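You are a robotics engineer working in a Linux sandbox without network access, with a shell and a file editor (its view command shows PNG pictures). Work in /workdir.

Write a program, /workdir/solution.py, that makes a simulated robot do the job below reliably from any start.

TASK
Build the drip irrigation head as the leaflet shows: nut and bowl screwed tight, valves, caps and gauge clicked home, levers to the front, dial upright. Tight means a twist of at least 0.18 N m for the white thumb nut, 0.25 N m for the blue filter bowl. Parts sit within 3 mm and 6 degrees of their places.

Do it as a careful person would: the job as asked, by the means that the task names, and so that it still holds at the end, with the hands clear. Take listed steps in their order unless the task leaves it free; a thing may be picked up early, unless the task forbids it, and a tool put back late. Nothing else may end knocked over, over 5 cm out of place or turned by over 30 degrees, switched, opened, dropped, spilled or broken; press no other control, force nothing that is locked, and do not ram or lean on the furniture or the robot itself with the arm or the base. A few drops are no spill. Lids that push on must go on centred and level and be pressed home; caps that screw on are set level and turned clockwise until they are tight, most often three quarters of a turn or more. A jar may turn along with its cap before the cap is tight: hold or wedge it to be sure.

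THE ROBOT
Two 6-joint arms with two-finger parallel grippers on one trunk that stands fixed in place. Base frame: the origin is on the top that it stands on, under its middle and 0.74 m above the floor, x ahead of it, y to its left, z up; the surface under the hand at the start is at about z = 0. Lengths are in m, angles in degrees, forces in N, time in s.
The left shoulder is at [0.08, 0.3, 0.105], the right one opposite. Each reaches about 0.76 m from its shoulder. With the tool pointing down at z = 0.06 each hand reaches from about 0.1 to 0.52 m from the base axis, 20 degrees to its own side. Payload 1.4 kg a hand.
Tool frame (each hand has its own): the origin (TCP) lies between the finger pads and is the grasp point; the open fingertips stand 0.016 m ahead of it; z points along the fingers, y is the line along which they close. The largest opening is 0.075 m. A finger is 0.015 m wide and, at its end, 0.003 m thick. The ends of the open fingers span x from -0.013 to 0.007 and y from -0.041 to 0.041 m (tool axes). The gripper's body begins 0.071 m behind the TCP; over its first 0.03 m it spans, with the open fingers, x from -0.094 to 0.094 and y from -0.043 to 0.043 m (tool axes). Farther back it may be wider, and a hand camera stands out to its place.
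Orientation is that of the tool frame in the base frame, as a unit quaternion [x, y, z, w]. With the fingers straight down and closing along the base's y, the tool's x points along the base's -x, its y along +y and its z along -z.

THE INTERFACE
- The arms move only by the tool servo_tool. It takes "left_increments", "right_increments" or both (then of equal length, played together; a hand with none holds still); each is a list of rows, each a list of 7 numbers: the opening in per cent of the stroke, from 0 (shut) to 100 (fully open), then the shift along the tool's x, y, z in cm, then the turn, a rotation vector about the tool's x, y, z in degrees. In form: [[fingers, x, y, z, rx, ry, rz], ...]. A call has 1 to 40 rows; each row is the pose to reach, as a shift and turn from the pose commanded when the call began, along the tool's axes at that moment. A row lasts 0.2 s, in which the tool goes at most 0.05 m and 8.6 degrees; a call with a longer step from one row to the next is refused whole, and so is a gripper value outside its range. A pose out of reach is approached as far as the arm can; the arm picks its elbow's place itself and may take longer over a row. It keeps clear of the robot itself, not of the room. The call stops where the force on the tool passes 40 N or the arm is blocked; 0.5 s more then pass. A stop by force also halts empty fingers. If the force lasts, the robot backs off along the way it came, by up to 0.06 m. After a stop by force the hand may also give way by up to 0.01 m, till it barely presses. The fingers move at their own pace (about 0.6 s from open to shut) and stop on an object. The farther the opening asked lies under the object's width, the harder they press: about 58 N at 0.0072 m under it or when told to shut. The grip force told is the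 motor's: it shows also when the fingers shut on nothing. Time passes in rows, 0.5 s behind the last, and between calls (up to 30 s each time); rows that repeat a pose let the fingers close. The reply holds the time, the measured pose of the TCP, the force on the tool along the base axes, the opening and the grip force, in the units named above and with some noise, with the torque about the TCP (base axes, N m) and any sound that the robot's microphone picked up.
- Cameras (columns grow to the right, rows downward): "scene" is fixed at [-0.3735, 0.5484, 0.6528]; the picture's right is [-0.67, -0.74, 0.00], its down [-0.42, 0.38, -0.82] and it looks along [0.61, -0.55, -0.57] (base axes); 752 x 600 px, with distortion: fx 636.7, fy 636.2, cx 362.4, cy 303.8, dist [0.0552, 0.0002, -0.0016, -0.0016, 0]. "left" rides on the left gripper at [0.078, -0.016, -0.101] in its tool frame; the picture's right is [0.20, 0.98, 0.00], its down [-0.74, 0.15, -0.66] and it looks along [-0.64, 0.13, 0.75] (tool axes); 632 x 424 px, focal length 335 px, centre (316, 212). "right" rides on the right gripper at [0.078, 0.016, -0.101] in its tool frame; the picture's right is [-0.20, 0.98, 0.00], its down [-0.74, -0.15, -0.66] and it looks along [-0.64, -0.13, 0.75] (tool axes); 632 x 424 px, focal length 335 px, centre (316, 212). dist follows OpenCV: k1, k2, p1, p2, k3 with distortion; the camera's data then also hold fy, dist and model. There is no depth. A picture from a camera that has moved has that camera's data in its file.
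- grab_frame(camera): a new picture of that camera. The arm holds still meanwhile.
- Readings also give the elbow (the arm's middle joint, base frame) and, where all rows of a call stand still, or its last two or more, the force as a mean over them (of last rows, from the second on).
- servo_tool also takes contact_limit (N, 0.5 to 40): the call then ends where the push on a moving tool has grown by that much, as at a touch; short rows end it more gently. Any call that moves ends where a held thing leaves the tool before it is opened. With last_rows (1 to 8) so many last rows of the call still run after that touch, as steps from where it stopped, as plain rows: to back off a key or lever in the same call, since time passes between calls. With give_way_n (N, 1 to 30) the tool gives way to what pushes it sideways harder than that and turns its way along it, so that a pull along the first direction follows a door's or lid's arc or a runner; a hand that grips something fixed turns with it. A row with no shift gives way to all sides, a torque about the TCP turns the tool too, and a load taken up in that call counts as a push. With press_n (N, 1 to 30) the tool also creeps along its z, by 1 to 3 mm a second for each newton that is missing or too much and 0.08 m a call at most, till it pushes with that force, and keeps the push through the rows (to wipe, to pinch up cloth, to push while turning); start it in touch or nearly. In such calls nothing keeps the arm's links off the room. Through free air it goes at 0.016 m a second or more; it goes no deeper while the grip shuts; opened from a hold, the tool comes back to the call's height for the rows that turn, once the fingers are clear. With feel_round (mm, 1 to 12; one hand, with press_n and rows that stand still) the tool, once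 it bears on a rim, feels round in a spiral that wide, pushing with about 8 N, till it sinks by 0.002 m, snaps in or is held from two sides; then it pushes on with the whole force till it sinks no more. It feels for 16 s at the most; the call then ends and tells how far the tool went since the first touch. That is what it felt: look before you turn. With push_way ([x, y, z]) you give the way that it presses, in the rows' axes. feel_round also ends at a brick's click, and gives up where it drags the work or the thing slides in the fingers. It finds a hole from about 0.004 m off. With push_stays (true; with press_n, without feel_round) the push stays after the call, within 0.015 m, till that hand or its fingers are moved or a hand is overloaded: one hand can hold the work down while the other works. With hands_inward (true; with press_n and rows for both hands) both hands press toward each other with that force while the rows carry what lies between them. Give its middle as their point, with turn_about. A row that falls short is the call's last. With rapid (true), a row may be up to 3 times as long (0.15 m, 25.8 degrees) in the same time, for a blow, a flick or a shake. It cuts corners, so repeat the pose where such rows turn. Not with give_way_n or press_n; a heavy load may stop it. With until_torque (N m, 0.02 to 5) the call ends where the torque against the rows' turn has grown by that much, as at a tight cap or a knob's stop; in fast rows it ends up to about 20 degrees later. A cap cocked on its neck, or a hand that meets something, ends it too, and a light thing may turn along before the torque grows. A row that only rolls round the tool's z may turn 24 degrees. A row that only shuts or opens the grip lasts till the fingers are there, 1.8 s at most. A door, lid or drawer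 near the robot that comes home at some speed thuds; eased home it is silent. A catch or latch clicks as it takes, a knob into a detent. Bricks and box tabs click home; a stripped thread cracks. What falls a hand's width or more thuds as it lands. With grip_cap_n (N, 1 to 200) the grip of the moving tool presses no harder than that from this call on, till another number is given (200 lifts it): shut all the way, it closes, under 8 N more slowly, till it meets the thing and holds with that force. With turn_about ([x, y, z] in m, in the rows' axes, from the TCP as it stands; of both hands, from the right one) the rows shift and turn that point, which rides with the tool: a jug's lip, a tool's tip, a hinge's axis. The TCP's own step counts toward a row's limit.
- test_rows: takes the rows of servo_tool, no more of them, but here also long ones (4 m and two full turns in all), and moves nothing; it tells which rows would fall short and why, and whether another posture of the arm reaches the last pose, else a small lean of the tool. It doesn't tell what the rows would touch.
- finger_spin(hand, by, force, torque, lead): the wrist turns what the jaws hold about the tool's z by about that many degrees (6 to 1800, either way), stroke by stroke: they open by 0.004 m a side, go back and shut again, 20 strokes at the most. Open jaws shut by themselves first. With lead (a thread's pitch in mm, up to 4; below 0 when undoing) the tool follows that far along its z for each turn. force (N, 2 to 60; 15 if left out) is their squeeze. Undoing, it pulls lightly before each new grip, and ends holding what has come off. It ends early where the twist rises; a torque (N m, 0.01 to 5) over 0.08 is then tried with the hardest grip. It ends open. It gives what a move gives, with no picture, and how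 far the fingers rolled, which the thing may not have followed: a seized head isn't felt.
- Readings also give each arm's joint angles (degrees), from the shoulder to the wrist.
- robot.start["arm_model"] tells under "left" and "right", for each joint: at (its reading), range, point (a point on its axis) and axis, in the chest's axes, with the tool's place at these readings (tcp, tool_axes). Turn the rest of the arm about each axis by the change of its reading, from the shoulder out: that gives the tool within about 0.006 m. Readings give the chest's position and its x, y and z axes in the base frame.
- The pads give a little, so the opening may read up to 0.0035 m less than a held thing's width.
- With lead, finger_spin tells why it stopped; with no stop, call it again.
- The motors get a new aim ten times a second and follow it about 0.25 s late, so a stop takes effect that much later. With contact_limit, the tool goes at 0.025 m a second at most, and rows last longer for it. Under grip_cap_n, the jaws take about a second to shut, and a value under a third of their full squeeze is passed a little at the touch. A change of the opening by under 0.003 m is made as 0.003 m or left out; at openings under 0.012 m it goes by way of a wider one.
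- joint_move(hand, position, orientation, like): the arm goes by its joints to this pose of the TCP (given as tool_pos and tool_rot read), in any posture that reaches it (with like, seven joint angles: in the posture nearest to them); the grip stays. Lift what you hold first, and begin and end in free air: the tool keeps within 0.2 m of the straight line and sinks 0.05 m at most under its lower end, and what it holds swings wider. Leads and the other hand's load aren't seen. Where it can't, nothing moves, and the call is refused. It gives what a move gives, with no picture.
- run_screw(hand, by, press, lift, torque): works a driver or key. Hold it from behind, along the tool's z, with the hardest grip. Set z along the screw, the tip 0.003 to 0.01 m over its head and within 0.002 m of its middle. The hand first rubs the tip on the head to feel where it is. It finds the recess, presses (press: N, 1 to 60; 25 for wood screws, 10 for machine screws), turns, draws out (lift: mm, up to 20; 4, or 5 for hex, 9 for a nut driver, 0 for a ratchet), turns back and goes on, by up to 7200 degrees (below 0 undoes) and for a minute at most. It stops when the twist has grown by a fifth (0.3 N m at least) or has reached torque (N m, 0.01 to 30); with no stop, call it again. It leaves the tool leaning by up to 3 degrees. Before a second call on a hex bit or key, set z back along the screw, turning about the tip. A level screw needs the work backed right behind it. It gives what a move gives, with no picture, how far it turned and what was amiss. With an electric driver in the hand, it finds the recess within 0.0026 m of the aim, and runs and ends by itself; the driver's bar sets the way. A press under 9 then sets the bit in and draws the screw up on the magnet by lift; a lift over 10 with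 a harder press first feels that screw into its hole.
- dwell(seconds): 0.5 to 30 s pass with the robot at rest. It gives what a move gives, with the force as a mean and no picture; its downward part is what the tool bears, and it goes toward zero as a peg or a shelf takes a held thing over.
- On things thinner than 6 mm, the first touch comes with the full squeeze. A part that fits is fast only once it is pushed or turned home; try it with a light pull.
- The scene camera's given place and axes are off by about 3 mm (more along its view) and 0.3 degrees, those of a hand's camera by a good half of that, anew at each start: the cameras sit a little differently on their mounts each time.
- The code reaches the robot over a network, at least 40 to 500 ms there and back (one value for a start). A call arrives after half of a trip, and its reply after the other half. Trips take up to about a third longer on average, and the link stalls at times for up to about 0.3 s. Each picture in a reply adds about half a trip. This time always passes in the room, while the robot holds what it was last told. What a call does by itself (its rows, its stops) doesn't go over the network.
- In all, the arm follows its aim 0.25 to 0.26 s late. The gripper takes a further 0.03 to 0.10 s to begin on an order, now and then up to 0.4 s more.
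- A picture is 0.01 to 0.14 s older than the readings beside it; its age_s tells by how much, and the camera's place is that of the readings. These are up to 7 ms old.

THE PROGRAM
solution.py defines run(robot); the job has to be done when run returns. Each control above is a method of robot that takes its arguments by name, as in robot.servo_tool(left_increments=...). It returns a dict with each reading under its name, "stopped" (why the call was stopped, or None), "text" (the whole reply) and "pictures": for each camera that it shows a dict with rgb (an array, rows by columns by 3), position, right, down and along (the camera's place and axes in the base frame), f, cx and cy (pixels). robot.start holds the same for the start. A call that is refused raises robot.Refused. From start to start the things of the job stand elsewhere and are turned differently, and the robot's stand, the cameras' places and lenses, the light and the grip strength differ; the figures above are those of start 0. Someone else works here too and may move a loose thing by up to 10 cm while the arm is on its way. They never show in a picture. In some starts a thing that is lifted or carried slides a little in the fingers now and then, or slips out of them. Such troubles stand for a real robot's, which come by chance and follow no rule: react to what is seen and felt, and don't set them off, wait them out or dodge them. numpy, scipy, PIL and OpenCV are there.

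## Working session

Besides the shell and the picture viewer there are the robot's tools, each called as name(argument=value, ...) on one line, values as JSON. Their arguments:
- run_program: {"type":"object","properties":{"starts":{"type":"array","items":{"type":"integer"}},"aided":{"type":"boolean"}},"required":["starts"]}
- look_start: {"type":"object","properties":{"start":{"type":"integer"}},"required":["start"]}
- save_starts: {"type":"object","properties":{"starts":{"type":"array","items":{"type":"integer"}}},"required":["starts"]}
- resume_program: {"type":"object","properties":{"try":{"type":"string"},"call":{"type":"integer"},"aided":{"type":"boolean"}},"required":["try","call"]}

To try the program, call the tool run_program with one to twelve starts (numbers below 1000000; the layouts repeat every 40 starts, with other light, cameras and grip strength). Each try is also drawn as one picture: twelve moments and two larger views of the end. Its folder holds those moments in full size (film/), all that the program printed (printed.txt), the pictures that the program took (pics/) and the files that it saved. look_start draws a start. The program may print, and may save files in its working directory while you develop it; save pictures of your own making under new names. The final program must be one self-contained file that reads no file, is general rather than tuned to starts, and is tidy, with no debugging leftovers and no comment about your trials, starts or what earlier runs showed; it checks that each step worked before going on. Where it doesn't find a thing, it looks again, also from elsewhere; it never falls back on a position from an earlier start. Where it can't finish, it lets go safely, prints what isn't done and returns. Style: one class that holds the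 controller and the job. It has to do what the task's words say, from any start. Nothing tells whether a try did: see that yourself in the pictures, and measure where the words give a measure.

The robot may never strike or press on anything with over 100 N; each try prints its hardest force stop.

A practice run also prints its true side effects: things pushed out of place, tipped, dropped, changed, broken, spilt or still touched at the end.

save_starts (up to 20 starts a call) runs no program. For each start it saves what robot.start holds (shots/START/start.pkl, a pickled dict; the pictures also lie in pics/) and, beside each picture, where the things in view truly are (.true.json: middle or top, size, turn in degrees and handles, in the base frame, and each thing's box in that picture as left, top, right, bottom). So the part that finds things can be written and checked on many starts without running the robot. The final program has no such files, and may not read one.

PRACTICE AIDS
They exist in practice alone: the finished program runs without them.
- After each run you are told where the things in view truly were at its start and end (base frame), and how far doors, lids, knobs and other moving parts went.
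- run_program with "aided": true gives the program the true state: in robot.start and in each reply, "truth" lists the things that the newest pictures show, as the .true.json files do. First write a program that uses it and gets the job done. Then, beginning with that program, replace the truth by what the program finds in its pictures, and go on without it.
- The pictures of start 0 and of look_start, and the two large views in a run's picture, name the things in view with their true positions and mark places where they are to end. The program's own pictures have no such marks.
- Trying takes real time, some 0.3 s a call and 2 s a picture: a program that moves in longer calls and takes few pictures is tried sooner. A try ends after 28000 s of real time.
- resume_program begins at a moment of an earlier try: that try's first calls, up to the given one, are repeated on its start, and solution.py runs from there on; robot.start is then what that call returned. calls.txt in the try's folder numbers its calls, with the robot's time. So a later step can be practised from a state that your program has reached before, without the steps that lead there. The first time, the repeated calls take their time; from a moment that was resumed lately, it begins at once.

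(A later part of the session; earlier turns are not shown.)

run_program(starts=[84,90,93,95,97,99,100,102,103,107,108,118], aided=true)

```text
start 84: the program ran to its end; ended at 1452 s after 813 calls; force stops 0; side effects: none; picture: runs/030_start84/film.png
truly, at the start (base frame, m): red sealing ring middle [0.25, 0.22, 0.015], turned -90.0 degrees; orange filter pack middle [0.127, 0.158, 0.007], turned -79.0 degrees; orange filter pack middle [0.165, 0.0, 0.007], turned 5.0 degrees; orange filter pack middle [0.48, -0.088, 0.007], turned 102.0 degrees; orange filter pack middle [0.081, 0.006, 0.007], turned 175.0 degrees; white thumb nut middle [0.329, 0.253, 0.008], turned -165.0 degrees; blue filter bowl middle [0.51, 0.308, 0.029], turned 145.0 degrees; pressure gauge middle [0.398, -0.037, 0.024], turned -1.0 degrees; red valve middle [0.392, -0.325, 0.042], turned -90.0 degrees; black outlet head middle [0.154, -0.358, 0.016], turned -115.0 degrees; blue valve middle [0.392, -0.195, 0.042], turned -90.0 degrees; black outlet head middle [0.253, -0.457, 0.016], turned -69.0 degrees; yellow valve middle [0.392, -0.39, 0.042], turned -90.0 degrees; black outlet head middle [0.301, -0.335, 0.016], turned -72.0 degrees; green valve middle [0.392, -0.26, 0.042], turned -90.0 degrees; black outlet head middle [0.331, -0.393, 0.016], turned -61.0 degrees
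truly, at the end (base frame, m): red sealing ring middle [0.271, 0.065, 0.053], turned -94.0 degrees; blue filter bowl middle [0.27, 0.064, 0.111], turned 71.0 degrees; small white cap middle [0.27, 0.064, 0.164], turned -97.0 degrees; pressure gauge middle [0.27, -0.021, 0.066], turned -91.0 degrees; red valve middle [0.196, 0.083, 0.01], turned -120.0 degrees; black outlet head middle [0.154, -0.358, 0.016], turned -115.0 degrees; blue valve middle [0.392, -0.195, 0.042], turned -90.0 degrees; black outlet head middle [0.253, -0.457, 0.016], turned -69.0 degrees; yellow valve middle [0.392, -0.39, 0.042], turned -90.0 degrees; black outlet head middle [0.301, -0.335, 0.016], turned -72.0 degrees; green valve middle [0.392, -0.26, 0.042], turned -90.0 degrees; black outlet head middle [0.331, -0.393, 0.016], turned -61.0 degrees; drip manifold middle [0.27, -0.071, 0.07], turned -90.0 degrees

start 90: the program ran to its end; ended at 1852 s after 757 calls; force stops 1, the hardest at 40 N; side effects: none; picture: runs/030_start90/film.png
truly, at the start (base frame, m): red sealing ring middle [0.25, 0.12, 0.015], turned -90.0 degrees; orange filter pack middle [0.434, -0.035, 0.007], turned 10.0 degrees; orange filter pack middle [0.124, 0.1, 0.007], turned 125.0 degrees; orange filter pack middle [0.502, -0.005, 0.007], turned -30.0 degrees; orange filter pack middle [0.241, 0.3, 0.007], turned 175.0 degrees; white thumb nut middle [0.242, 0.223, 0.008], turned -20.0 degrees; blue filter bowl middle [0.476, 0.143, 0.029], turned 149.0 degrees; small white cap middle [0.356, -0.068, 0.009], turned -15.0 degrees; pressure gauge middle [0.385, -0.1, 0.022], turned -140.0 degrees; red valve middle [0.392, -0.425, 0.042], turned -90.0 degrees; black outlet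 head middle [0.24, -0.43, 0.016], turned -108.0 degrees; blue valve middle [0.392, -0.295, 0.042], turned -90.0 degrees; black outlet head middle [0.154, -0.422, 0.013], turned 37.0 degrees; yellow valve middle [0.392, -0.49, 0.042], turned -90.0 degrees; black outlet head middle [0.187, -0.337, 0.016], turned -106.0 degrees; green valve middle [0.392, -0.36, 0.042], turned -90.0 degrees
truly, at the end (base frame, m): red sealing ring middle [0.271, -0.035, 0.053], turned -127.0 degrees; blue filter bowl middle [0.27, -0.035, 0.111], turned 55.0 degrees; small white cap middle [0.27, -0.035, 0.164], turned -15.0 degrees; pressure gauge middle [0.27, -0.12, 0.066], turned -90.0 degrees; drip manifold middle [0.27, -0.17, 0.07], turned -90.0 degrees; leaflet middle [0.591, -0.346, 0.133], turned -84.0 degrees

start 93: the program ran to its end; ended at 1315 s after 585 calls; force stops 1, the hardest at 40 N; side effects: none; picture: runs/030_start93/film.png
truly, at the start (base frame, m): red sealing ring middle [0.2, 0.47, 0.015], turned -90.0 degrees; orange filter pack middle [0.435, 0.453, 0.007], turned 19.0 degrees; orange filter pack middle [0.055, 0.438, 0.007], turned 135.0 degrees; orange filter pack middle [0.493, 0.305, 0.007], turned -81.0 degrees; orange filter pack middle [0.344, 0.599, 0.007], turned 124.0 degrees; white thumb nut middle [0.282, 0.474, 0.008], turned -85.0 degrees; blue filter bowl middle [0.347, 0.366, 0.056], turned -105.0 degrees; small white cap middle [0.323, 0.218, 0.009], turned 136.0 degrees; pressure gauge middle [0.35, 0.135, 0.03], turned -90.0 degrees; red valve middle [0.342, -0.075, 0.042], turned -90.0 degrees; black outlet head middle [0.142, -0.082, 0.016], turned -82.0 degrees; blue valve middle [0.342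, 0.055, 0.042], turned -90.0 degrees; black outlet head middle [0.064, -0.063, 0.016], turned -126.0 degrees; black outlet head middle [0.128, 0.008, 0.016], turned -80.0 degrees; green valve middle [0.342, -0.01, 0.042], turned -90.0 degrees; black outlet head middle [0.168, -0.16, 0.016], turned -55.0 degrees
truly, at the end (base frame, m): red sealing ring middle [0.22, 0.315, 0.053], turned -59.0 degrees; blue filter bowl middle [0.22, 0.315, 0.111], turned -80.0 degrees; small white cap middle [0.22, 0.315, 0.164], turned 134.0 degrees; pressure gauge middle [0.22, 0.23, 0.066], turned -90.0 degrees; red valve middle [0.212, 0.16, 0.078], turned -91.0 degrees; black outlet head middle [0.22, 0.057, 0.116], turned -88.0 degrees; blue valve middle [0.212, 0.109, 0.078], turned -95.0 degrees; black outlet head middle [0.22, 0.108, 0.116], turned -180.0 degrees; yellow valve middle [0.212, 0.056, 0.078], turned -89.0 degrees; black outlet head middle [0.22, 0.16, 0.116], turned -1.0 degrees; green valve middle [0.212, 0.004, 0.078], turned -91.0 degrees; black outlet head middle [0.22, 0.004, 0.116], turned -177.0 degrees; drip manifold middle [0.22, 0.18, 0.07], turned -90.0 degrees

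start 95: the program ran to its end; ended at 1834 s after 830 calls; force stops 0; side effects: none; picture: runs/030_start95/film.png
truly, at the start (base frame, m): red sealing ring middle [0.25, 0.52, 0.015], turned -90.0 degrees; orange filter pack middle [0.489, 0.688, 0.007], turned -79.0 degrees; orange filter pack middle [0.162, 0.281, 0.007], turned 175.0 degrees; orange filter pack middle [0.388, 0.349, 0.007], turned -31.0 degrees; blue filter bowl middle [0.416, 0.541, 0.029], turned -175.0 degrees; small white cap middle [0.345, 0.284, 0.009], turned -96.0 degrees; pressure gauge middle [0.441, 0.216, 0.017], turned 113.0 degrees; red valve middle [0.392, -0.025, 0.042], turned -90.0 degrees; black outlet head middle [0.134, -0.017, 0.013], turned 25.0 degrees; blue valve middle [0.392, 0.105, 0.042], turned -90.0 degrees; black outlet head middle [0.179, -0.108, 0.016], turned -83.0 degrees; yellow valve middle [0.392, -0.09, 0.042], turned -90.0 degrees; black outlet head middle [0.198, -0.028, 0.016], turned -95.0 degrees; green valve middle [0.392, 0.04, 0.042], turned -90.0 degrees; black outlet head middle [0.289, -0.13, 0.013], turned -123.0 degrees; drip manifold middle [0.27, 0.23, 0.07], turned -90.0 degrees
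truly, at the end (base frame, m): red sealing ring middle [0.27, 0.366, 0.053], turned -169.0 degrees; blue filter bowl middle [0.27, 0.366, 0.111], turned -121.0 degrees; small white cap middle [0.27, 0.366, 0.164], turned 9.0 degrees; pressure gauge middle [0.27, 0.281, 0.066], turned -90.0 degrees; red valve middle [0.263, 0.211, 0.078], turned -91.0 degrees; black outlet head middle [0.443, 0.173, 0.013], turned 82.0 degrees; blue valve middle [0.262, 0.159, 0.078], turned -91.0 degrees; black outlet head middle [0.27, 0.159, 0.116], turned -90.0 degrees; black outlet head middle [0.27, 0.211, 0.116], turned -91.0 degrees; green valve middle [0.263, 0.055, 0.078], turned -91.0 degrees; black outlet head middle [0.271, 0.055, 0.116], turned 90.0 degrees; drip manifold middle [0.27, 0.231, 0.07], turned -90.0 degrees

start 97: the program ran to its end; ended at 1501 s after 772 calls; force stops 0; side effects: none; picture: runs/030_start97/film.png
truly, at the start (base frame, m): red sealing ring middle [0.25, 0.32, 0.015], turned -90.0 degrees; orange filter pack middle [0.121, 0.212, 0.007], turned 105.0 degrees; orange filter pack middle [0.337, 0.469, 0.007], turned 73.0 degrees; orange filter pack middle [0.177, 0.032, 0.007], turned 71.0 degrees; orange filter pack middle [0.226, 0.461, 0.007], turned 119.0 degrees; white thumb nut middle [0.382, 0.353, 0.008], turned 56.0 degrees; blue filter bowl middle [0.465, 0.207, 0.029], turned -60.0 degrees; small white cap middle [0.428, 0.099, 0.009], turned -115.0 degrees; pressure gauge middle [0.454, 0.037, 0.022], turned 158.0 degrees; red valve middle [0.392, -0.225, 0.042], turned -90.0 degrees; black outlet head middle [0.252, -0.22, 0.016], turned -90.0 degrees; blue valve middle [0.392, -0.095, 0.042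], turned -90.0 degrees; black outlet head middle [0.295, -0.369, 0.013], turned -117.0 degrees; yellow valve middle [0.392, -0.29, 0.042], turned -90.0 degrees; black outlet head middle [0.229, -0.281, 0.016], turned -111.0 degrees; green valve middle [0.392, -0.16, 0.042], turned -90.0 degrees
truly, at the end (base frame, m): red sealing ring middle [0.271, 0.165, 0.053], turned -77.0 degrees; blue filter bowl middle [0.27, 0.165, 0.111], turned 138.0 degrees; small white cap middle [0.27, 0.165, 0.164], turned 170.0 degrees; pressure gauge middle [0.27, 0.08, 0.066], turned -90.0 degrees; red valve middle [0.262, 0.01, 0.078], turned -90.0 degrees; blue valve middle [0.262, -0.042, 0.078], turned -89.0 degrees; black outlet head middle [0.27, -0.147, 0.117], turned -92.0 degrees; yellow valve middle [0.262, -0.094, 0.078], turned -89.0 degrees; green valve middle [0.262, -0.146, 0.078], turned -89.0 degrees; black outlet head middle [0.27, -0.094, 0.116], turned -91.0 degrees

start 99: the program ran to its end; ended at 1483 s after 742 calls; force stops 0; side effects: none; picture: runs/030_start99/film.png
truly, at the start (base frame, m): red sealing ring middle [0.25, 0.52, 0.015], turned -90.0 degrees; orange filter pack middle [0.573, 0.539, 0.007], turned 173.0 degrees; orange filter pack middle [0.436, 0.336, 0.007], turned -159.0 degrees; orange filter pack middle [0.325, 0.636, 0.007], turned -85.0 degrees; blue filter bowl middle [0.426, 0.47, 0.056], turned -112.0 degrees; small white cap middle [0.359, 0.287, 0.009], turned 63.0 degrees; pressure gauge middle [0.374, 0.228, 0.017], turned 85.0 degrees; red valve middle [0.392, -0.025, 0.042], turned -90.0 degrees; black outlet head middle [0.099, 0.021, 0.016], turned -104.0 degrees; blue valve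 middle [0.392, 0.105, 0.042], turned -90.0 degrees; black outlet head middle [0.214, -0.094, 0.013], turned 17.0 degrees; yellow valve middle [0.337, -0.116, 0.01], turned -72.0 degrees; black outlet head middle [0.331, -0.045, 0.016], turned -122.0 degrees; green valve middle [0.392, 0.04, 0.042], turned -90.0 degrees; black outlet head middle [0.251, -0.036, 0.016], turned -101.0 degrees; drip manifold middle [0.27, 0.23, 0.07], turned -90.0 degrees
truly, at the end (base frame, m): red sealing ring middle [0.271, 0.365, 0.053], turned -67.0 degrees; blue filter bowl middle [0.27, 0.365, 0.111], turned -117.0 degrees; small white cap middle [0.27, 0.365, 0.164], turned 50.0 degrees; pressure gauge middle [0.27, 0.28, 0.066], turned -89.0 degrees; red valve middle [0.262, 0.21, 0.078], turned -89.0 degrees; black outlet head middle [0.27, 0.21, 0.116], turned -89.0 degrees; blue valve middle [0.262, 0.158, 0.078], turned -93.0 degrees; black outlet head middle [0.271, 0.055, 0.116], turned 91.0 degrees; yellow valve middle [0.262, 0.106, 0.078], turned -90.0 degrees; black outlet head middle [0.27, 0.106, 0.116], turned -91.0 degrees; green valve middle [0.263, 0.054, 0.078], turned -86.0 degrees; black outlet head middle [0.27, 0.158, 0.116], turned -92.0 degrees; drip manifold middle [0.27, 0.23, 0.07], turned -90.0 degrees

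start 100: the program ran to its end; ended at 1852 s after 824 calls; force stops 0; side effects: none; picture: runs/030_start100/film.png
truly, at the start (base frame, m): red sealing ring middle [0.2, 0.57, 0.015], turned -90.0 degrees; orange filter pack middle [0.485, 0.52, 0.007], turned 171.0 degrees; orange filter pack middle [0.035, 0.446, 0.007], turned 119.0 degrees; orange filter pack middle [0.352, 0.573, 0.007], turned -161.0 degrees; orange filter pack middle [0.066, 0.61, 0.007], turned -49.0 degrees; white thumb nut middle [0.209, 0.703, 0.008], turned -112.0 degrees; blue filter bowl middle [0.35, 0.445, 0.029], turned 75.0 degrees; small white cap middle [0.352, 0.355, 0.009], turned 11.0 degrees; pressure gauge middle [0.35, 0.235, 0.03], turned -90.0 degrees; red valve middle [0.342, 0.025, 0.042], turned -90.0 degrees; black outlet head middle [0.057, 0.15, 0.013], turned -58.0 degrees; blue valve middle [0.342, 0.155, 0.042], turned -90.0 degrees; black outlet head middle [0.105, -0.027, 0.013], turned -52.0 degrees; yellow valve middle [0.342, -0.04, 0.042], turned -90.0 degrees; black outlet head middle [0.29, -0.007, 0.016], turned -54.0 degrees; green valve middle [0.342, 0.09, 0.042], turned -90.0 degrees
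truly, at the end (base frame, m): red sealing ring middle [0.22, 0.415, 0.053], turned -56.0 degrees; blue filter bowl middle [0.22, 0.415, 0.111], turned -94.0 degrees; small white cap middle [0.22, 0.415, 0.164], turned 11.0 degrees; pressure gauge middle [0.22, 0.33, 0.066], turned -91.0 degrees; red valve middle [0.212, 0.26, 0.078], turned -91.0 degrees; black outlet head middle [0.352, 0.188, 0.038], turned 85.0 degrees; blue valve middle [0.212, 0.208, 0.078], turned -90.0 degrees; black outlet head middle [0.354, 0.121, 0.038], turned 127.0 degrees; yellow valve middle [0.212, 0.156, 0.078], turned -91.0 degrees; black outlet head middle [0.22, 0.208, 0.116], turned -92.0 degrees; green valve middle [0.212, 0.105, 0.078], turned -96.0 degrees; black outlet head middle [0.22, 0.26, 0.116], turned -92.0 degrees; drip manifold middle [0.22, 0.28, 0.07], turned -90.0 degrees

start 102: the program ran to its end; ended at 1558 s after 761 calls; force stops 0; side effects: none; picture: runs/030_start102/film.png
truly, at the start (base frame, m): red sealing ring middle [0.25, 0.32, 0.015], turned -90.0 degrees; orange filter pack middle [0.592, 0.232, 0.007], turned 19.0 degrees; orange filter pack middle [0.476, 0.399, 0.007], turned 99.0 degrees; orange filter pack middle [0.24, 0.417, 0.007], turned -116.0 degrees; white thumb nut middle [0.309, 0.445, 0.008], turned 37.0 degrees; blue filter bowl middle [0.399, 0.249, 0.029], turned 69.0 degrees; small white cap middle [0.419, 0.084, 0.009], turned -72.0 degrees; pressure gauge middle [0.4, -0.015, 0.03], turned -90.0 degrees; red valve middle [0.392, -0.225, 0.042], turned -90.0 degrees; black outlet head middle [0.152, -0.28, 0.013], turned -153.0 degrees; blue valve middle [0.392, -0.095, 0.042], turned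 -90.0 degrees; black outlet head middle [0.227, -0.349, 0.013], turned -143.0 degrees; yellow valve middle [0.392, -0.29, 0.042], turned -90.0 degrees; black outlet head middle [0.269, -0.247, 0.016], turned -116.0 degrees; green valve middle [0.392, -0.16, 0.042], turned -90.0 degrees; black outlet head middle [0.288, -0.298, 0.016], turned -94.0 degrees
truly, at the end (base frame, m): red sealing ring middle [0.271, 0.165, 0.053], turned -67.0 degrees; blue filter bowl middle [0.27, 0.165, 0.111], turned 166.0 degrees; small white cap middle [0.27, 0.165, 0.164], turned -100.0 degrees; pressure gauge middle [0.27, 0.08, 0.066], turned -90.0 degrees; red valve middle [0.262, 0.01, 0.078], turned -90.0 degrees; black outlet head middle [0.27, -0.146, 0.116], turned 176.0 degrees; blue valve middle [0.262, -0.042, 0.078], turned -89.0 degrees; black outlet head middle [0.27, -0.094, 0.116], turned -90.0 degrees; yellow valve middle [0.262, -0.094, 0.078], turned -90.0 degrees; black outlet head middle [0.27, -0.042, 0.116], turned -90.0 degrees; green valve middle [0.262, -0.146, 0.078], turned -90.0 degrees; black outlet head middle [0.27, 0.01, 0.116], turned 89.0 degrees

start 103: the program ran to its end; ended at 1494 s after 698 calls; force stops 1, the hardest at 40 N; side effects: none; picture: runs/030_start103/film.png
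truly, at the start (base frame, m): red sealing ring middle [0.25, 0.32, 0.015], turned -90.0 degrees; orange filter pack middle [0.448, 0.084, 0.007], turned 44.0 degrees; orange filter pack middle [0.127, 0.11, 0.007], turned 130.0 degrees; orange filter pack middle [0.602, 0.207, 0.007], turned 145.0 degrees; orange filter pack middle [0.534, 0.411, 0.007], turned 121.0 degrees; white thumb nut middle [0.428, 0.339, 0.008], turned -81.0 degrees; blue filter bowl middle [0.392, 0.214, 0.056], turned -106.0 degrees; small white cap middle [0.347, 0.105, 0.009], turned -77.0 degrees; pressure gauge middle [0.4, -0.015, 0.03], turned -90.0 degrees; red valve middle [0.392, -0.225, 0.042], turned -90.0 degrees; black outlet head middle [0.158, -0.245, 0.013], turned -18.0 degrees; blue valve middle [0.392, -0.095, 0.042], turned -90.0 degrees; black outlet head middle [0.283, -0.344, 0.016], turned -91.0 degrees; yellow valve middle [0.392, -0.29, 0.042], turned -90.0 degrees; black outlet head middle [0.216, -0.255, 0.013], turned -16.0 degrees; green valve middle [0.392, -0.16, 0.042], turned -90.0 degrees
truly, at the end (base frame, m): blue filter bowl middle [0.27, 0.165, 0.111], turned -112.0 degrees; small white cap middle [0.27, 0.165, 0.164], turned -32.0 degrees; pressure gauge middle [0.27, 0.08, 0.066], turned -90.0 degrees; red valve middle [0.262, 0.01, 0.078], turned -89.0 degrees; black outlet head middle [0.27, -0.042, 0.116], turned -91.0 degrees; blue valve middle [0.262, -0.042, 0.078], turned -89.0 degrees; black outlet head middle [0.27, 0.01, 0.116], turned 0.0 degrees; yellow valve middle [0.262, -0.094, 0.078], turned -90.0 degrees; black outlet head middle [0.396, -0.244, 0.038], turned -99.0 degrees; green valve middle [0.262, -0.146, 0.078],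 turned -89.0 degrees; black outlet head middle [0.27, -0.146, 0.116], turned 179.0 degrees

start 107: the program ran to its end; ended at 1388 s after 663 calls; force stops 0; side effects: none; picture: runs/030_start107/film.png
truly, at the start (base frame, m): red sealing ring middle [0.25, 0.32, 0.015], turned -90.0 degrees; orange filter pack middle [0.498, -0.054, 0.007], turned 46.0 degrees; orange filter pack middle [0.346, 0.505, 0.007], turned -150.0 degrees; orange filter pack middle [0.197, 0.429, 0.007], turned 113.0 degrees; orange filter pack middle [0.583, 0.396, 0.007], turned 33.0 degrees; white thumb nut middle [0.342, 0.372, 0.008], turned -55.0 degrees; blue filter bowl middle [0.451, 0.306, 0.029], turned -22.0 degrees; small white cap middle [0.402, 0.175, 0.009], turned -109.0 degrees; pressure gauge middle [0.384, 0.062, 0.022], turned -143.0 degrees; red valve middle [0.392, -0.225, 0.042], turned -90.0 degrees; black outlet head middle [0.166, -0.14, 0.016], turned -85.0 degrees; blue valve middle [0.392, -0.095, 0.042], turned -90.0 degrees; black outlet head middle [0.112, -0.184, 0.016], turned -70.0 degrees; yellow valve middle [0.392, -0.29, 0.042], turned -90.0 degrees; black outlet head middle [0.28, -0.247, 0.016], turned -117.0 degrees; green valve middle [0.345, -0.157, 0.01], turned -84.0 degrees
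truly, at the end (base frame, m): red sealing ring middle [0.269, 0.166, 0.053], turned -90.0 degrees; blue filter bowl middle [0.27, 0.165, 0.111], turned 122.0 degrees; small white cap middle [0.27, 0.165, 0.164], turned -109.0 degrees; pressure gauge middle [0.27, 0.08, 0.066], turned -89.0 degrees; red valve middle [0.262, 0.01, 0.078], turned -89.0 degrees; black outlet head middle [0.269, 0.01, 0.116], turned -180.0 degrees; blue valve middle [0.262, -0.042, 0.078], turned -90.0 degrees; black outlet head middle [0.269, -0.145, 0.117], turned -177.0 degrees; yellow valve middle [0.262, -0.094, 0.078], turned -89.0 degrees; black outlet head middle [0.269, -0.094, 0.116], turned -90.0 degrees; green valve middle [0.261, -0.145, 0.078], turned -91.0 degrees; black outlet head middle [0.269, -0.042, 0.116], turned 0.0 degrees

start 108: the program ran to its end; ended at 1380 s after 682 calls; force stops 1, the hardest at 40 N; side effects: none; picture: runs/030_start108/film.png
truly, at the start (base frame, m): red sealing ring middle [0.25, 0.22, 0.015], turned -90.0 degrees; orange filter pack middle [0.163, -0.012, 0.007], turned 67.0 degrees; orange filter pack middle [0.439, 0.048, 0.007], turned -36.0 degrees; orange filter pack middle [0.473, -0.058, 0.007], turned 9.0 degrees; orange filter pack middle [0.368, 0.148, 0.007], turned -11.0 degrees; white thumb nut middle [0.28, 0.323, 0.008], turned -68.0 degrees; blue filter bowl middle [0.516, 0.199, 0.029], turned -91.0 degrees; small white cap middle [0.36, -0.024, 0.009], turned -84.0 degrees; pressure gauge middle [0.4, -0.115, 0.03], turned -90.0 degrees; red valve middle [0.392, -0.325, 0.042], turned -90.0 degrees; black outlet head middle [0.143, -0.333, 0.013], turned -139.0 degrees; blue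 valve middle [0.392, -0.195, 0.042], turned -90.0 degrees; black outlet head middle [0.156, -0.416, 0.016], turned -60.0 degrees; yellow valve middle [0.392, -0.39, 0.042], turned -90.0 degrees; black outlet head middle [0.336, -0.344, 0.016], turned -97.0 degrees; green valve middle [0.392, -0.26, 0.042], turned -90.0 degrees
truly, at the end (base frame, m): red sealing ring middle [0.27, 0.065, 0.053], turned -164.0 degrees; blue filter bowl middle [0.27, 0.065, 0.111], turned 106.0 degrees; small white cap middle [0.27, 0.065, 0.164], turned -52.0 degrees; pressure gauge middle [0.27, -0.02, 0.066], turned -90.0 degrees; red valve middle [0.262, -0.09, 0.078], turned -89.0 degrees; black outlet head middle [0.143, -0.333, 0.013], turned -139.0 degrees; blue valve middle [0.262, -0.142, 0.078], turned -87.0 degrees; black outlet head middle [0.27, -0.09, 0.116], turned 0.0 degrees; yellow valve middle [0.262, -0.194, 0.078], turned -89.0 degrees; black outlet head middle [0.269, -0.194, 0.116], turned -91.0 degrees; green valve middle [0.262, -0.246, 0.078], turned -90.0 degrees; black outlet head middle [0.27, -0.142, 0.116], turned -90.0 degrees

start 118: the program ran to its end; ended at 855 s after 357 calls; force stops 0; side effects: drip gauge is still touched; picture: runs/030_start118/film.png
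truly, at the start (base frame, m): red sealing ring middle [0.25, 0.22, 0.015], turned -90.0 degrees; orange filter pack middle [0.112, 0.114, 0.007], turned -90.0 degrees; orange filter pack middle [0.259, 0.338, 0.007], turned -165.0 degrees; orange filter pack middle [0.335, 0.434, 0.007], turned -98.0 degrees; white thumb nut middle [0.358, 0.25, 0.008], turned 117.0 degrees; blue filter bowl middle [0.46, 0.139, 0.029], turned 12.0 degrees; red valve middle [0.392, -0.325, 0.042], turned -90.0 degrees; black outlet head middle [0.148, -0.284, 0.013], turned 97.0 degrees; blue valve middle [0.392, -0.195, 0.042], turned -90.0 degrees; black outlet head middle [0.189, -0.376, 0.016], turned -117.0 degrees; yellow valve middle [0.392, -0.39, 0.042], turned -90.0 degrees; black outlet head middle [0.221, -0.329, 0.016], turned -85.0 degrees; green valve middle [0.392, -0.26, 0.042], turned -90.0 degrees; black outlet head middle [0.172, -0.434, 0.013], turned -38.0 degrees; leaflet middle [0.623, -0.18, 0.133], turned -91.0 degrees; drip manifold middle [0.27, -0.07, 0.07], turned -90.0 degrees
truly, at the end (base frame, m): red sealing ring middle [0.27, 0.066, 0.053], turned -169.0 degrees; blue filter bowl middle [0.27, 0.065, 0.111], turned 113.0 degrees; small white cap middle [0.357, 0.048, 0.009], turned 19.0 degrees; pressure gauge middle [0.279, -0.023, 0.221], turned -92.0 degrees; black outlet head middle [0.148, -0.284, 0.013], turned 97.0 degrees; blue valve middle [0.392, -0.195, 0.042], turned -90.0 degrees; black outlet head middle [0.189, -0.376, 0.016], turned -117.0 degrees; black outlet head middle [0.221, -0.329, 0.016], turned -85.0 degrees; black outlet head middle [0.172, -0.434, 0.013], turned -38.0 degrees; drip manifold middle [0.27, -0.07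, 0.07], turned -90.0 degrees; leaflet middle [0.623, -0.18, 0.133], turned -91.0 degrees
```

```bash
cd /workdir && for d in runs/030_start*; do echo "--- $d"; grep -E "GAVE UP|CRASH|OUT OF|Retry|retry|failed|== end|could not|Setback|!!" $d/dbg.txt | cut -c1-170 | head -14; done; cat dev/sum.py | head -30
```

```text
--- runs/030_start100
GAVE UP head
GAVE UP head
== end t 1852 cpu 98 wall 2163
--- runs/030_start102
== end t 1555 cpu 78 wall 2177
--- runs/030_start103
GAVE UP head
== end t 1490 cpu 71 wall 1987
--- runs/030_start107
== end t 1385 cpu 41 wall 2040
--- runs/030_start108
GAVE UP head
== end t 1380 cpu 47 wall 1804
--- runs/030_start118
GAVE UP gauge
== end t 855 cpu 33 wall 1128
--- runs/030_start84
GAVE UP red valve
GAVE UP blue valve
GAVE UP yellow valve
GAVE UP green valve
GAVE UP head
GAVE UP head
GAVE UP head
GAVE UP head
== end t 1444 cpu 35 wall 1553
--- runs/030_start90
== end t 1847 cpu 70 wall 2378
--- runs/030_start93
== end t 1311 cpu 36 wall 1950
--- runs/030_start95
GAVE UP pack
GAVE UP yellow valve
GAVE UP head
== end t 1828 cpu 78 wall 2230
--- runs/030_start97
== end t 1497 cpu 70 wall 2048
--- runs/030_start99
== end t 1478 cpu 49 wall 1989
"""sum.py RUN: per start, seat times and troubles"""
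import sys,glob,re
for d in sorted(glob.glob('/workdir/runs/%s_start*'%sys.argv[1]),key=lambda d:int(d.split('start')[1])):
    out=[];t0=None;name=None;tr=[]
    try: lines=open(d+'/dbg.txt').read().splitlines()
    except FileNotFoundError: print(d,'no dbg'); continue
    last=''
    for l in lines:
        m=re.match(r'== (.*) t (\d+) cpu (\d+) wall (\d+)',l)
        if m:
            if name: out.append('%s%d%s'%(name,int(m[2])-t0,'['+';'.join(tr)+']' if tr else ''))
            name,t0,tr=m[1][:2],int(m[2]),[]; last='t%s cpu%s wall%s'%(m[2],m[3],m[4])
        elif l.startswith(('Trouble','GAVE','OUT','CRASH')):
            x=l.replace('Trouble: ','').replace('the ','').rstrip('.')[:60]
            if tr and tr[-1].rstrip('+')==x: tr[-1]+='+'
            else: tr.append(x)
    out.append('%s%s'%(name,'['+';'.join(tr)+']' if tr else ''))
    print(d.split('_')[1],last,' '.join(out))
```

```bash
cd /workdir && cat src/60_do.py
```

```text
    # ------------------------------------------------------------ taking hold and letting go

    def choose_part(self, seat):
        """The part that is on its way to the seat already, or else the one that is easiest to get there."""
        def candidates():
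            return [part for part in self.loose_parts(seat.kind) if part.quality > 0.9]

        if any(part is seat.part for part in self.loose_parts(seat.kind)):
            return seat.part
        if not self.search(candidates, self.last_seen):
            raise Trouble("no %s is to be seen" % seat.kind.name)
        return min(candidates(), key=lambda part: self.plan(part, seat).cost)

    def reach_for(self, part, seat):
        """Brings a hand over the part for a close look, and returns the plan that holds after it."""
        plan = self.plan(part, seat)
        for _ in range(4):
            if not np.isfinite(plan.cost):
                self.forget(part)
                raise Trouble("the %s cannot be gripped where it lies" % seat.kind.name)
            arm, tool = plan.arm, part.pose @ plan.grasp
            self.take_over(arm)
            self.trying = tool
            self.travel(arm, self.leaning(arm, drawn_back(tool), PADS), opening_for(part.kind, plan.grasp))
            part.quality = min(part.quality, 1.0)
            self.take_stock(self.look(arm), part.pose[:3, 3])
            print("  seen %s q %.1f turn_known %s" % (part.kind.name, part.quality, part.turn_known), self.versus(part.kind, part.pose))  # dev
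            if part.kind is not seat.kind or part.quality <= 1.0:
                self.forget(part)
                raise Trouble("the %s is not where it was seen" % seat.kind.name)
            if part.kind.turns and part.pose[2, 2] > 0.9:
                self.search(lambda: part.turn_known, part.pose[:3, 3], 4)
            plan = self.plan(part, seat, settled=True)
            change = twist_between(drawn_back(part.pose @ plan.grasp), self.tool_of(arm))
            print("  plan %s %.1f lean %.0f change" % (plan.arm.name, plan.cost, angle_between((part.pose @ plan.grasp)[:3, 2], -Z) / DEG), change / UNITS)  # dev
            if np.isfinite(plan.cost) and plan.arm is arm and length(change[:3]) < 0.02 and length(change[3:]) < 40 * DEG:
                return plan
        raise Trouble("the %s does not stay in view" % seat.kind.name)

    def pick_up(self, part, plan):
        """Grips the part as planned and lifts it."""
        arm, kind, tool = plan.arm, part.kind, part.pose @ plan.grasp
        arm.opening, self.trying = opening_for(kind, plan.grasp), tool
        place = apply(tool, PADS)
        if kind is RING and part.pose[2, 3] < 0.006:
            place -= 0.004 * Z
        self.approach(arm, tool, PADS, 0.01 if kind is RING else 0.018, 1.0 * MM)
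        free = arm.push
        for _ in range(3):
            self.sink(arm, PADS, place - 0.002 * Z * (kind is RING), touching=False)
            height = apply(self.tool_of(arm), PADS)[2] - place[2]
            if height < 0.002 or arm.push > free + 6:
                break
        print("  at grasp", twist_between(tool, self.tool_of(arm)) / UNITS, arm.push - free)  # dev
        if height > 0.004:
            raise Trouble("the fingers stand on something at the %s" % kind.name)
        self.trim(arm, PADS, place, 1.5 * MM)
        self.squeeze(arm, span_of(kind, plan.grasp), kind.squeeze, kind.name)
        tool = self.tool_of(arm)
        if kind is RING:
            tool = shifted(tool, (place - apply(tool, PADS))[2] * Z)
        self.forget(part)
        part.grasp = part.gripped = centred(kind, inverse(tool) @ part.pose)
        part.gap, part.plan, part.troubles, arm.load = arm.gap, plan, 0, part
        self.glide(arm, shifted(tool, 0.03 * Z))

    def squeeze(self, arm, span, force, name):
        self.set_fingers(arm, 0, rows=5, grip_cap_n=force)
        if not max(span - 0.005, span / 3) < arm.gap < span + 0.003:
            raise Trouble("the fingers did not close on the %s (gap %.0f mm)" % (name, arm.gap / MM))

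    def check_load(self, arm):
        """Looks how the load sits in the fingers: as it was gripped, unless it has clearly slid."""
        view, load = self.look(arm), arm.load
        tool, others = self.tool_of(arm), self.surroundings(view)

        def fitted(pitch, shift, swing, search):
            guess = tool @ motion(PADS, np.r_[0, 0, 0, pitch * DEG * Y]) @ load.gripped
            doubt = spread_at(spread([shift * MM, 0.5 * MM, shift * MM], np.array([0.5, swing, 0.5]) * DEG),
                              tool @ pose(PADS), guess[:3, 3])
            doubt[3:, 3:] += np.outer(guess[:3, 2], guess[:3, 2]) * (4 * DEG * load.kind.lever) ** 2
            return fit_model(view, in_shadow(load.kind.shape), guess, doubt, others, search)

        fit, slid = fitted(0, 0.8, 1.2, 0), fitted(0, 4, 2, 28)
        if max(fit.score, slid.score) < 0.5:
            swung = max((fitted(pitch, 4, 5, 20) for pitch in (-10, 10, -22, 22)), key=lambda fit: fit.score)
            slid = swung if swung.score > max(fit.score, slid.score) + 0.15 else slid
        print("  load %.2f %.1f" % (fit.score, fit.surprise), twist_between(load.gripped, inverse(tool) @ fit.pose) / UNITS, "slid %.2f" % slid.score, twist_between(load.gripped, inverse(tool) @ slid.pose) / UNITS, self.versus(load.kind, fit.pose))  # dev
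        if slid.score > max(fit.score + 0.1, 0.35):
            fit, load.gripped = slid, inverse(tool) @ slid.pose
        if fit.score > 0.3:
            turned = read_turn(view, load.kind, fit.pose)
            load.grasp = inverse(tool) @ (fit.pose if turned is None else turned)
            load.turn_known |= turned is not None
            load.gripped = turned_like(load.gripped, load.grasp)

    def let_go(self, arm, target):
        """Leaves the load at the target, and draws the hand back to where it has it in view."""
        self.relax(arm)
        part, arm.load = arm.load, None
        part.pose, part.quality = target, 1.0
        self.parts.append(part)
        self.set_fingers(arm, 0.013 if part.kind is RING else opening_for(part.kind, inverse(part.grasp)) - 0.002, rows=3)
        self.draw_back(arm)

    def draw_back(self, arm):
        tool = self.tool_of(arm)
        path = self.line_to(arm, shifted(tool, 0.02 * Z), PADS)
        self.follow(arm, path + self.line_to(arm, drawn_back(tool), PADS, shifted(tool, 0.02 * Z)), 0.4, 2, touching=True)

    # ------------------------------------------------------------ bringing a part to a place

    def holding_at(self, arm, target, height=None):
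        """The tool's pose with the load at the target, or with its foot at that height over it."""
        return shifted(target, 0 if height is None else (height - target[2, 3]) * Z) @ inverse(arm.load.grasp)

    def foot_of(self, arm):
        return (self.tool_of(arm) @ arm.load.grasp)[:3, 3]

    def carry(self, arm):
        """Carries the load over the best place for it, and returns the place and the pose to rest at."""
        place, target = self.choose_place(arm, False)
        for _ in range(3):
            self.trying = self.holding_at(arm, target)
            height = 0.158 if place.final and place.kind is RING else target[2, 3] + place.rise + 0.006
            self.travel(arm, self.leaning(arm, self.holding_at(arm, target, height), arm.load.grasp[:3, 3]))
            self.check_load(arm)
            before, (place, target) = target, self.choose_place(arm, True)
            if length(target[:3, 3] - before[:3, 3]) < 0.002 and angle_between(self.trying[:3, 0], self.holding_at(arm, target)[:3, 0]) < 20 * DEG:
                return place, target
        raise Trouble("the %s does not sit still in the fingers" % arm.load.kind.name)

    def pass_rim(self, arm, target, rim, bottom, narrow):
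        """Lowers the load's foot past a rim; where it stands on the rim, it lifts it and tries round about."""
        entry, depth = max(rim - 0.004, bottom), max(rim - 0.014, bottom - 0.002 * narrow)
        for offset in SEEK:
            aim = shifted(target, offset)
            self.approach(arm, self.holding_at(arm, aim, entry), arm.load.grasp[:3, 3], rim + 0.004 - entry,
                          (0.6 if narrow else 1.5) * MM)
            if narrow or offset.any():
                self.check_load(arm)
                self.trim(arm, arm.load.grasp[:3, 3], aim[:3, 3], 0.4 * MM)
            foot, goal = arm.load.grasp[:3, 3], self.holding_at(arm, aim, entry)
            print("  over rim %.0f" % (rim / MM), twist_between(target, self.tool_of(arm) @ arm.load.grasp) / UNITS)  # dev
            free, flex = arm.push, FLEX * min(1, angle_between(goal[:3, 2], -Z) / (25 * DEG)) ** 2
            self.sink(arm, foot, apply(goal, foot), self.line_to(arm, self.holding_at(arm, aim, depth), foot, goal))
            rest = arm.aim
            for force in (0, 3, 8) if narrow else (0, 3):
                if force:
                    self.press(arm, rest, foot, force)
                print("  sunk", force, twist_between(target, self.tool_of(arm) @ arm.load.grasp) / UNITS, arm.push - free, self.versus(arm.load.kind, target))  # dev
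                if self.snaps or self.foot_of(arm)[2] + flex * max(arm.push - free, 0) < max(rim - 0.0035, (rim + bottom) / 2):
                    return
            self.glide(arm, self.holding_at(arm, aim, rim + 0.007), foot, touching=True)
        raise Trouble("the %s does not go in" % arm.load.kind.name)

    def set_down(self, arm, place, target):
        """Lowers the load until it rests at the target."""
        height = target[2, 3]
        for rim, following in zip(place.rims, place.rims[1:] + [None]):
            self.pass_rim(arm, target, rim, height if following is None else following + 0.005, following is None)
        if place.pushed:
            return self.push_home(arm)
        foot = arm.load.grasp[:3, 3]
        if not place.rims:
            self.approach(arm, self.holding_at(arm, target), foot, 0.008, 1.5 * MM)
            self.sink(arm, foot, target[:3, 3] - 0.003 * Z)
        for press in (0.002, 0.006, 0.012):
            print("  down", twist_between(target, self.tool_of(arm) @ arm.load.grasp) / UNITS, arm.push, self.versus(arm.load.kind, target))  # dev
            if self.foot_of(arm)[2] < height + 0.0015:
                return
            self.glide(arm, self.holding_at(arm, target, height - press), foot, touching=True)
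        if self.foot_of(arm)[2] > height + 0.004:
            raise Trouble("the %s does not come down to its place" % arm.load.kind.name)

    def push_home(self, arm):
        """Pushes the load down, ever harder, until it clicks."""
        rest = arm.aim
        for force in range(8, 45, 4):
            if self.snaps or self.press(arm, rest, arm.load.grasp[:3, 3], force)["stopped"]:
                break
        print("  pushed", force, arm.force, self.foot_of(arm) / MM, self.versus(arm.load.kind, self.tool_of(arm) @ arm.load.grasp))  # dev
        self.drive(arm, [rest], 0.25)
        if not self.snaps:
            raise Trouble("the %s did not click home" % arm.load.kind.name)

    def press_ring(self, part, seat):
        """Presses down the ring where it hangs cocked on the neck.

        While its high side stands over the neck, both fingertips tip that side down and draw it off the neck's top.
        Once it is all round the neck, they take the neck between them and push the ring to the shoulder.
        """
        high = np.arctan2(-part.pose[1, 2], -part.pose[0, 2])
        steep = part.pose[2, 2] < np.cos(19 * DEG)
        gap, radius, across, depth = (0.03, 0.017, 0, 0.07) if steep else (0.053, 0, 90, 0.057)
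        spot = make_place(RING, pose(seat.pose[:3, 3] * [1, 1, 0] + radius * heading(high) + depth * Z))
        spins, tilts = lattice(high + (across + np.array([0, 12, -12, 180, 192, 168])) * DEG, np.arange(168, 193, 6) * DEG).T
        ways = pose(axes=about(2, spins) @ about(1, tilts)) @ pose(-TIPS)
        costs = np.array([self.grasp_costs(arm, part, spot, ways) + self.turn_away(arm, spot.pose @ ways, False)
                          + 2 * np.abs(np.sin(spins - high - across * DEG)) for arm in self.arms])
        if not np.isfinite(costs.min()):
            raise Trouble("neither hand can press the ring down")
        side, best = np.unravel_index(costs.argmin(), costs.shape)
        arm, tool = self.arms[side], spot.pose @ ways[best]
        self.take_over(arm)
        self.trying = tool
        self.travel(arm, self.leaning(arm, shifted(tool, (0.155 - depth) * Z), TIPS), gap)
        self.look(arm)
        self.approach(arm, tool, TIPS, (0.088 if steep else 0.08) - depth, 0.8 * MM)
        path = self.line_to(arm, tool, TIPS) + self.line_to(arm, shifted(tool, 0.01 * steep * heading(high)), TIPS, tool)
        self.follow(arm, path, 0.1, 2, touching=True)
        print("  ring pressed", arm.name, steep, twist_between(tool, self.tool_of(arm)) / UNITS, arm.force, self.versus(RING, seat.pose))  # dev
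        if not steep and apply(self.tool_of(arm), TIPS)[2] > depth + 0.006:
            self.press(arm, arm.aim, TIPS, 6)
            print("  harder", twist_between(tool, self.tool_of(arm)) / UNITS, arm.force, self.versus(RING, seat.pose))  # dev
        self.relax(arm)

    # ------------------------------------------------------------ screwing

    def best_stroke(self, part, seat):
        """The arm that can turn the part farthest at a time, and its tool poses along that stroke."""
        tilts = np.array([0, 8, -8, 16, -16, 24, -24]) * DEG
        grasps = pose(seat.thread.grip * Z, about(2, -SPINS)[:, None] @ about(1, np.pi - tilts)) @ pose(-PADS)
        place = make_place(part.kind, seat.loose.pose)
        place.rise, strokes = -0.005, []
        for arm in self.arms:
            costs = self.grasp_costs(arm, part, place, grasps)
            for first, tilt in np.argwhere(np.isfinite(costs)):
                spins = np.roll(np.arange(len(SPINS)), -first)
                spins = spins[:np.argmin(np.isfinite(costs[spins, tilt]))]
                merit = len(spins) - 0.25 * costs[spins, tilt].sum() - abs(tilts[tilt]) / (5 * DEG)
                if len(spins) > 3:
                    strokes.append((merit, arm, place.pose @ grasps[spins, tilt]))
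        if not strokes:
            raise Trouble("neither hand can turn the %s" % part.kind.name)
        return max(strokes, key=lambda stroke: stroke[0])[1:]

    def withstands(self, arm, tool, axis, twist):
        """Turns the gripped part on in small steps, and tells whether it holds out against that twist."""
        held = 0
        for angle in np.arange(3, 25, 3) * DEG:
            self.follow(arm, [self.angles_for(arm, motion(axis, np.r_[0, 0, -0.003, -angle * Z]) @ tool)], 0.3, 2, True)
            print("  firm %.0f" % (angle / DEG), arm.twist, twist_between(tool, self.tool_of(arm)) / UNITS)  # dev
            held += arm.twist > twist
            if held == 2 or arm.twist > 1.3 * twist:
                return True
        return False

    def screw_tight(self, part, seat):
        """Turns the part clockwise, stroke by stroke, until it takes clearly more twist than it has to hold."""
        kind, thread = part.kind, seat.thread
        arm, tools = self.best_stroke(part, seat)
        at = door = int(np.abs(self.angles_for(arm, tools)[:, 5]).argmin())
        travel, step = seat.loose.pose[2, 3] - seat.pose[2, 3], thread.pitch / len(SPINS)
        sunk = np.clip(seat.loose.pose[2, 3] - part.pose[2, 3], 0, travel)
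        opening, self.trying = min(kind.width + 0.015, STROKE), tools[door]
        self.take_over(arm)
        self.travel(arm, self.leaning(arm, shifted(tools[door], (kind.height - thread.grip + 0.02) * Z), PADS), opening)
        self.look(arm)
        self.glide(arm, shifted(tools[door], -sunk * Z))
        print("  stroke", arm.name, len(tools), door, "lean %.0f" % (angle_between(tools[0, :3, 2], -Z) / DEG))  # dev
        twists, firm, tight = [], False, False
        for _ in range(int((travel + 3 * thread.pitch) / step / (len(tools) - 1)) + 4):
            stroke = shifted(tools, -min(sunk, travel) * Z)
            self.follow(arm, self.angles_for(arm, stroke[at::-1]), hold=2)
            self.trim(arm, PADS, apply(stroke[0], PADS), 1.2 * MM)
            self.squeeze(arm, kind.width, np.interp((sunk - travel) / thread.pitch, (1, 3), (30, 58)) if firm else 22, kind.name)
            running = np.clip(np.median(twists), 0.04, 0.14) if twists else 0.1
            tight = firm and self.withstands(arm, self.tool_of(arm), seat.pose[:3, 3], running + 1.5 * thread.twist)
            if not tight:
                pace = 1.0 if sunk + len(tools) * step < travel - 0.2 * thread.pitch else 0.55
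                path = self.angles_for(arm, shifted(stroke[1 + firm:], -0.004 * Z))
                stopped = self.follow(arm, path, pace, 2, True, until_torque=0.16)["stopped"]
                twists.append(arm.twist)
            at = int(length(twist_between(self.tool_of(arm), stroke)[:, 3:]).argmin())
            sunk += at * step
            print("  stroke at %d sunk %.1f" % (at, sunk / MM), arm.twist, twist_between(stroke[at], self.tool_of(arm)) / UNITS, self.versus(kind, seat.pose))  # dev
            arm.opening = opening
            self.relax(arm, 3)
            if tight:
                break
            firm = bool(stopped) or twists[-1] > running + 0.12 or sunk > travel + 0.7 * thread.pitch
        self.follow(arm, self.angles_for(arm, stroke[np.linspace(at, door, abs(at - door) + 1, dtype=int)]), hold=2)
        self.glide(arm, shifted(stroke[door], max(kind.height - thread.grip + 0.02, 0.05) * Z))
        part.pose = seat.pose
        if not tight:
            raise Trouble("the %s does not come tight" % kind.name)

    # ------------------------------------------------------------ the job

    def tick_off(self, part, seat):
        part.pose, part.fitted, seat.done = turned_like(seat.pose, part.pose), True, True

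    def inspect_ring(self, arm, part, seat):
        """Looks how the ring lies round the neck, and ticks its seat off if it is down on the shoulder."""
        tool = self.tool_of(arm)
        self.glide(arm, shifted(tool, (0.17 - tool[2, 3]) * Z), touching=True)
        for _ in range(3):
            view = self.look_at(arm, seat.pose[:3, 3] + 0.01 * Z)
            others = self.surroundings(view, but=part)
            down = fit_model(view, RING.shape, shifted(seat.pose, MM * Z), spread([0.7 * MM] * 3, [DEG] * 3), others, 0, (3, 2, 2))
            fit = find_ring(view, [*(self.bench @ RING_ON_NECK), shifted(seat.pose, 0.02 * Z)], others)
            print("  ring %.2f %.2f n %d tilt %.0f high %.0f z %.1f" % (down.score, fit.score, fit.count, np.arccos(fit.pose[2, 2]) / DEG, np.arctan2(-fit.pose[1, 2], -fit.pose[0, 2]) / DEG, fit.pose[2, 3] / MM), self.versus(RING, seat.pose))  # dev
            if down.score > max(fit.score - 0.17, 0.5):
                return self.tick_off(part, seat)
            if fit.score > 0.55:
                part.pose = fit.pose
                return None
        self.forget(part)
        raise Trouble("the ring is not on the neck")

    def inspect(self, arm, part, seat):
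        """Looks whether the part sits at its seat, and if so ticks the seat off."""
        view, kind = self.look(arm), part.kind
        doubt = spread(np.array([0.5, 0.5, 3]) * MM, np.array([2, 2, 0.01]) * DEG)
        fit = max((fit_model(view, kind.shape, shifted(seat.pose, rise * Z), doubt, self.surroundings(view, but=part))
                   for rise in (0, 0.004, 0.008)), key=lambda fit: fit.score)
        miss = twist_between(seat.pose, fit.pose)
        print("  inspect %s score %.2f n %d" % (kind.name, fit.score, fit.count), miss / UNITS, self.versus(kind, seat.pose))  # dev
        if fit.score < 0.35 or length(miss[:3]) > 0.003:
            self.take_stock(view, seat.pose[:3, 3])
            raise Trouble("the %s does not sit right" % kind.name)
        self.tick_off(part, seat)

    def advance(self, seat):
        """Takes a part one move nearer to being fitted at the seat."""
        if self.busy.load is None:
            part = seat.part = self.choose_part(seat)
            away = length((part.pose - seat.pose)[:2, 3])
            if seat.thread and away < 0.004:
                self.screw_tight(part, seat)
                return self.inspect(self.busy, part, seat)
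            if part.kind is RING and away < 0.01:
                self.press_ring(part, seat)
                return self.inspect_ring(self.busy, part, seat)
            self.pick_up(part, self.reach_for(part, seat))
        arm, part = self.busy, self.busy.load
        if not self.deliver(arm).final or seat.thread:
            return
        if seat.final.pushed:
            self.tick_off(part, seat)
        elif part.kind is RING:
            self.inspect_ring(arm, part, seat)
        else:
            self.inspect(arm, part, seat)

    def deliver(self, arm):
        """Brings the load to its next place, and returns that place."""
        place, target = self.carry(arm)
        print("  to", "final" if place.final else "spare", target[:3, 3] / MM, "lean %.0f" % (angle_between(self.holding_at(arm, target)[:3, 2], -Z) / DEG))  # dev
        self.snaps = 0
        self.places_used.append(place)
        self.set_down(arm, place, target)
        self.let_go(arm, target)
        return place

    def back_off(self):
        """After a trouble, lifts the hand clear and notes its pose as one to avoid."""
        arm = self.busy
        if self.trying is not None:
            self.failed.append(self.trying)
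        self.trying = None
        if arm.load is not None:
            arm.load.troubles += 1
            if arm.load.troubles > 1:
                self.send_aside(arm.load)
        elif arm.opening < 0.001:
            self.set_fingers(arm, max(arm.gap + 0.012, 0.02))
        if self.tool_of(arm)[2, 3] < 0.22:
            self.draw_back(arm)

    def persist(self, step, done, troubles):
        """Repeats the step until done() holds, backing off after each trouble; tells whether it came to that."""
        pending = None
        for _ in range(troubles + 12):
            try:
                if pending is not None:
                    pending = None
                    self.back_off()
                if done() or not troubles:
                    break
                step()
            except Trouble as trouble:
                print("Trouble: %s." % trouble)
                pending, troubles = trouble, max(troubles - 1, 0)
        return done()

    def fill(self, seat):
        self.failed, self.places_used, self.last_seen = [], [], None
        if not self.persist(lambda: self.advance(seat), lambda: seat.done, 10):
            raise Trouble("the %s could not be fitted" % seat.kind.name)

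    def prepare(self):
        self.find_bench()
        self.make_seats()
        for arm in self.arms:
            self.find_errors(arm)
        self.search(self.all_found)

    def clear_away(self):
        """Puts down what a hand still holds, and parks both arms."""
        def step():
            arm = self.busy
            if arm.load is not None:
                self.send_aside(arm.load)
                self.deliver(arm)
            self.take_over(self.other(arm))
            self.take_over(arm)

        def parked():
            return all(arm.load is None and np.abs(arm.q - parked_posture(arm)).max() <= 5 * DEG for arm in self.arms)

        self.persist(step, parked, 4)

    def build(self):
        try:
            self.prepare()
            for seat in self.seats:
                self.fill(seat)
        except Trouble as trouble:
            print("Stopped: %s." % trouble)
        self.clear_away()
        left = [seat.kind.name for seat in self.seats if not seat.done] if self.seats else ["all parts"]
        print("Not fitted: %s." % ", ".join(left) if left else "The head is built.")
```

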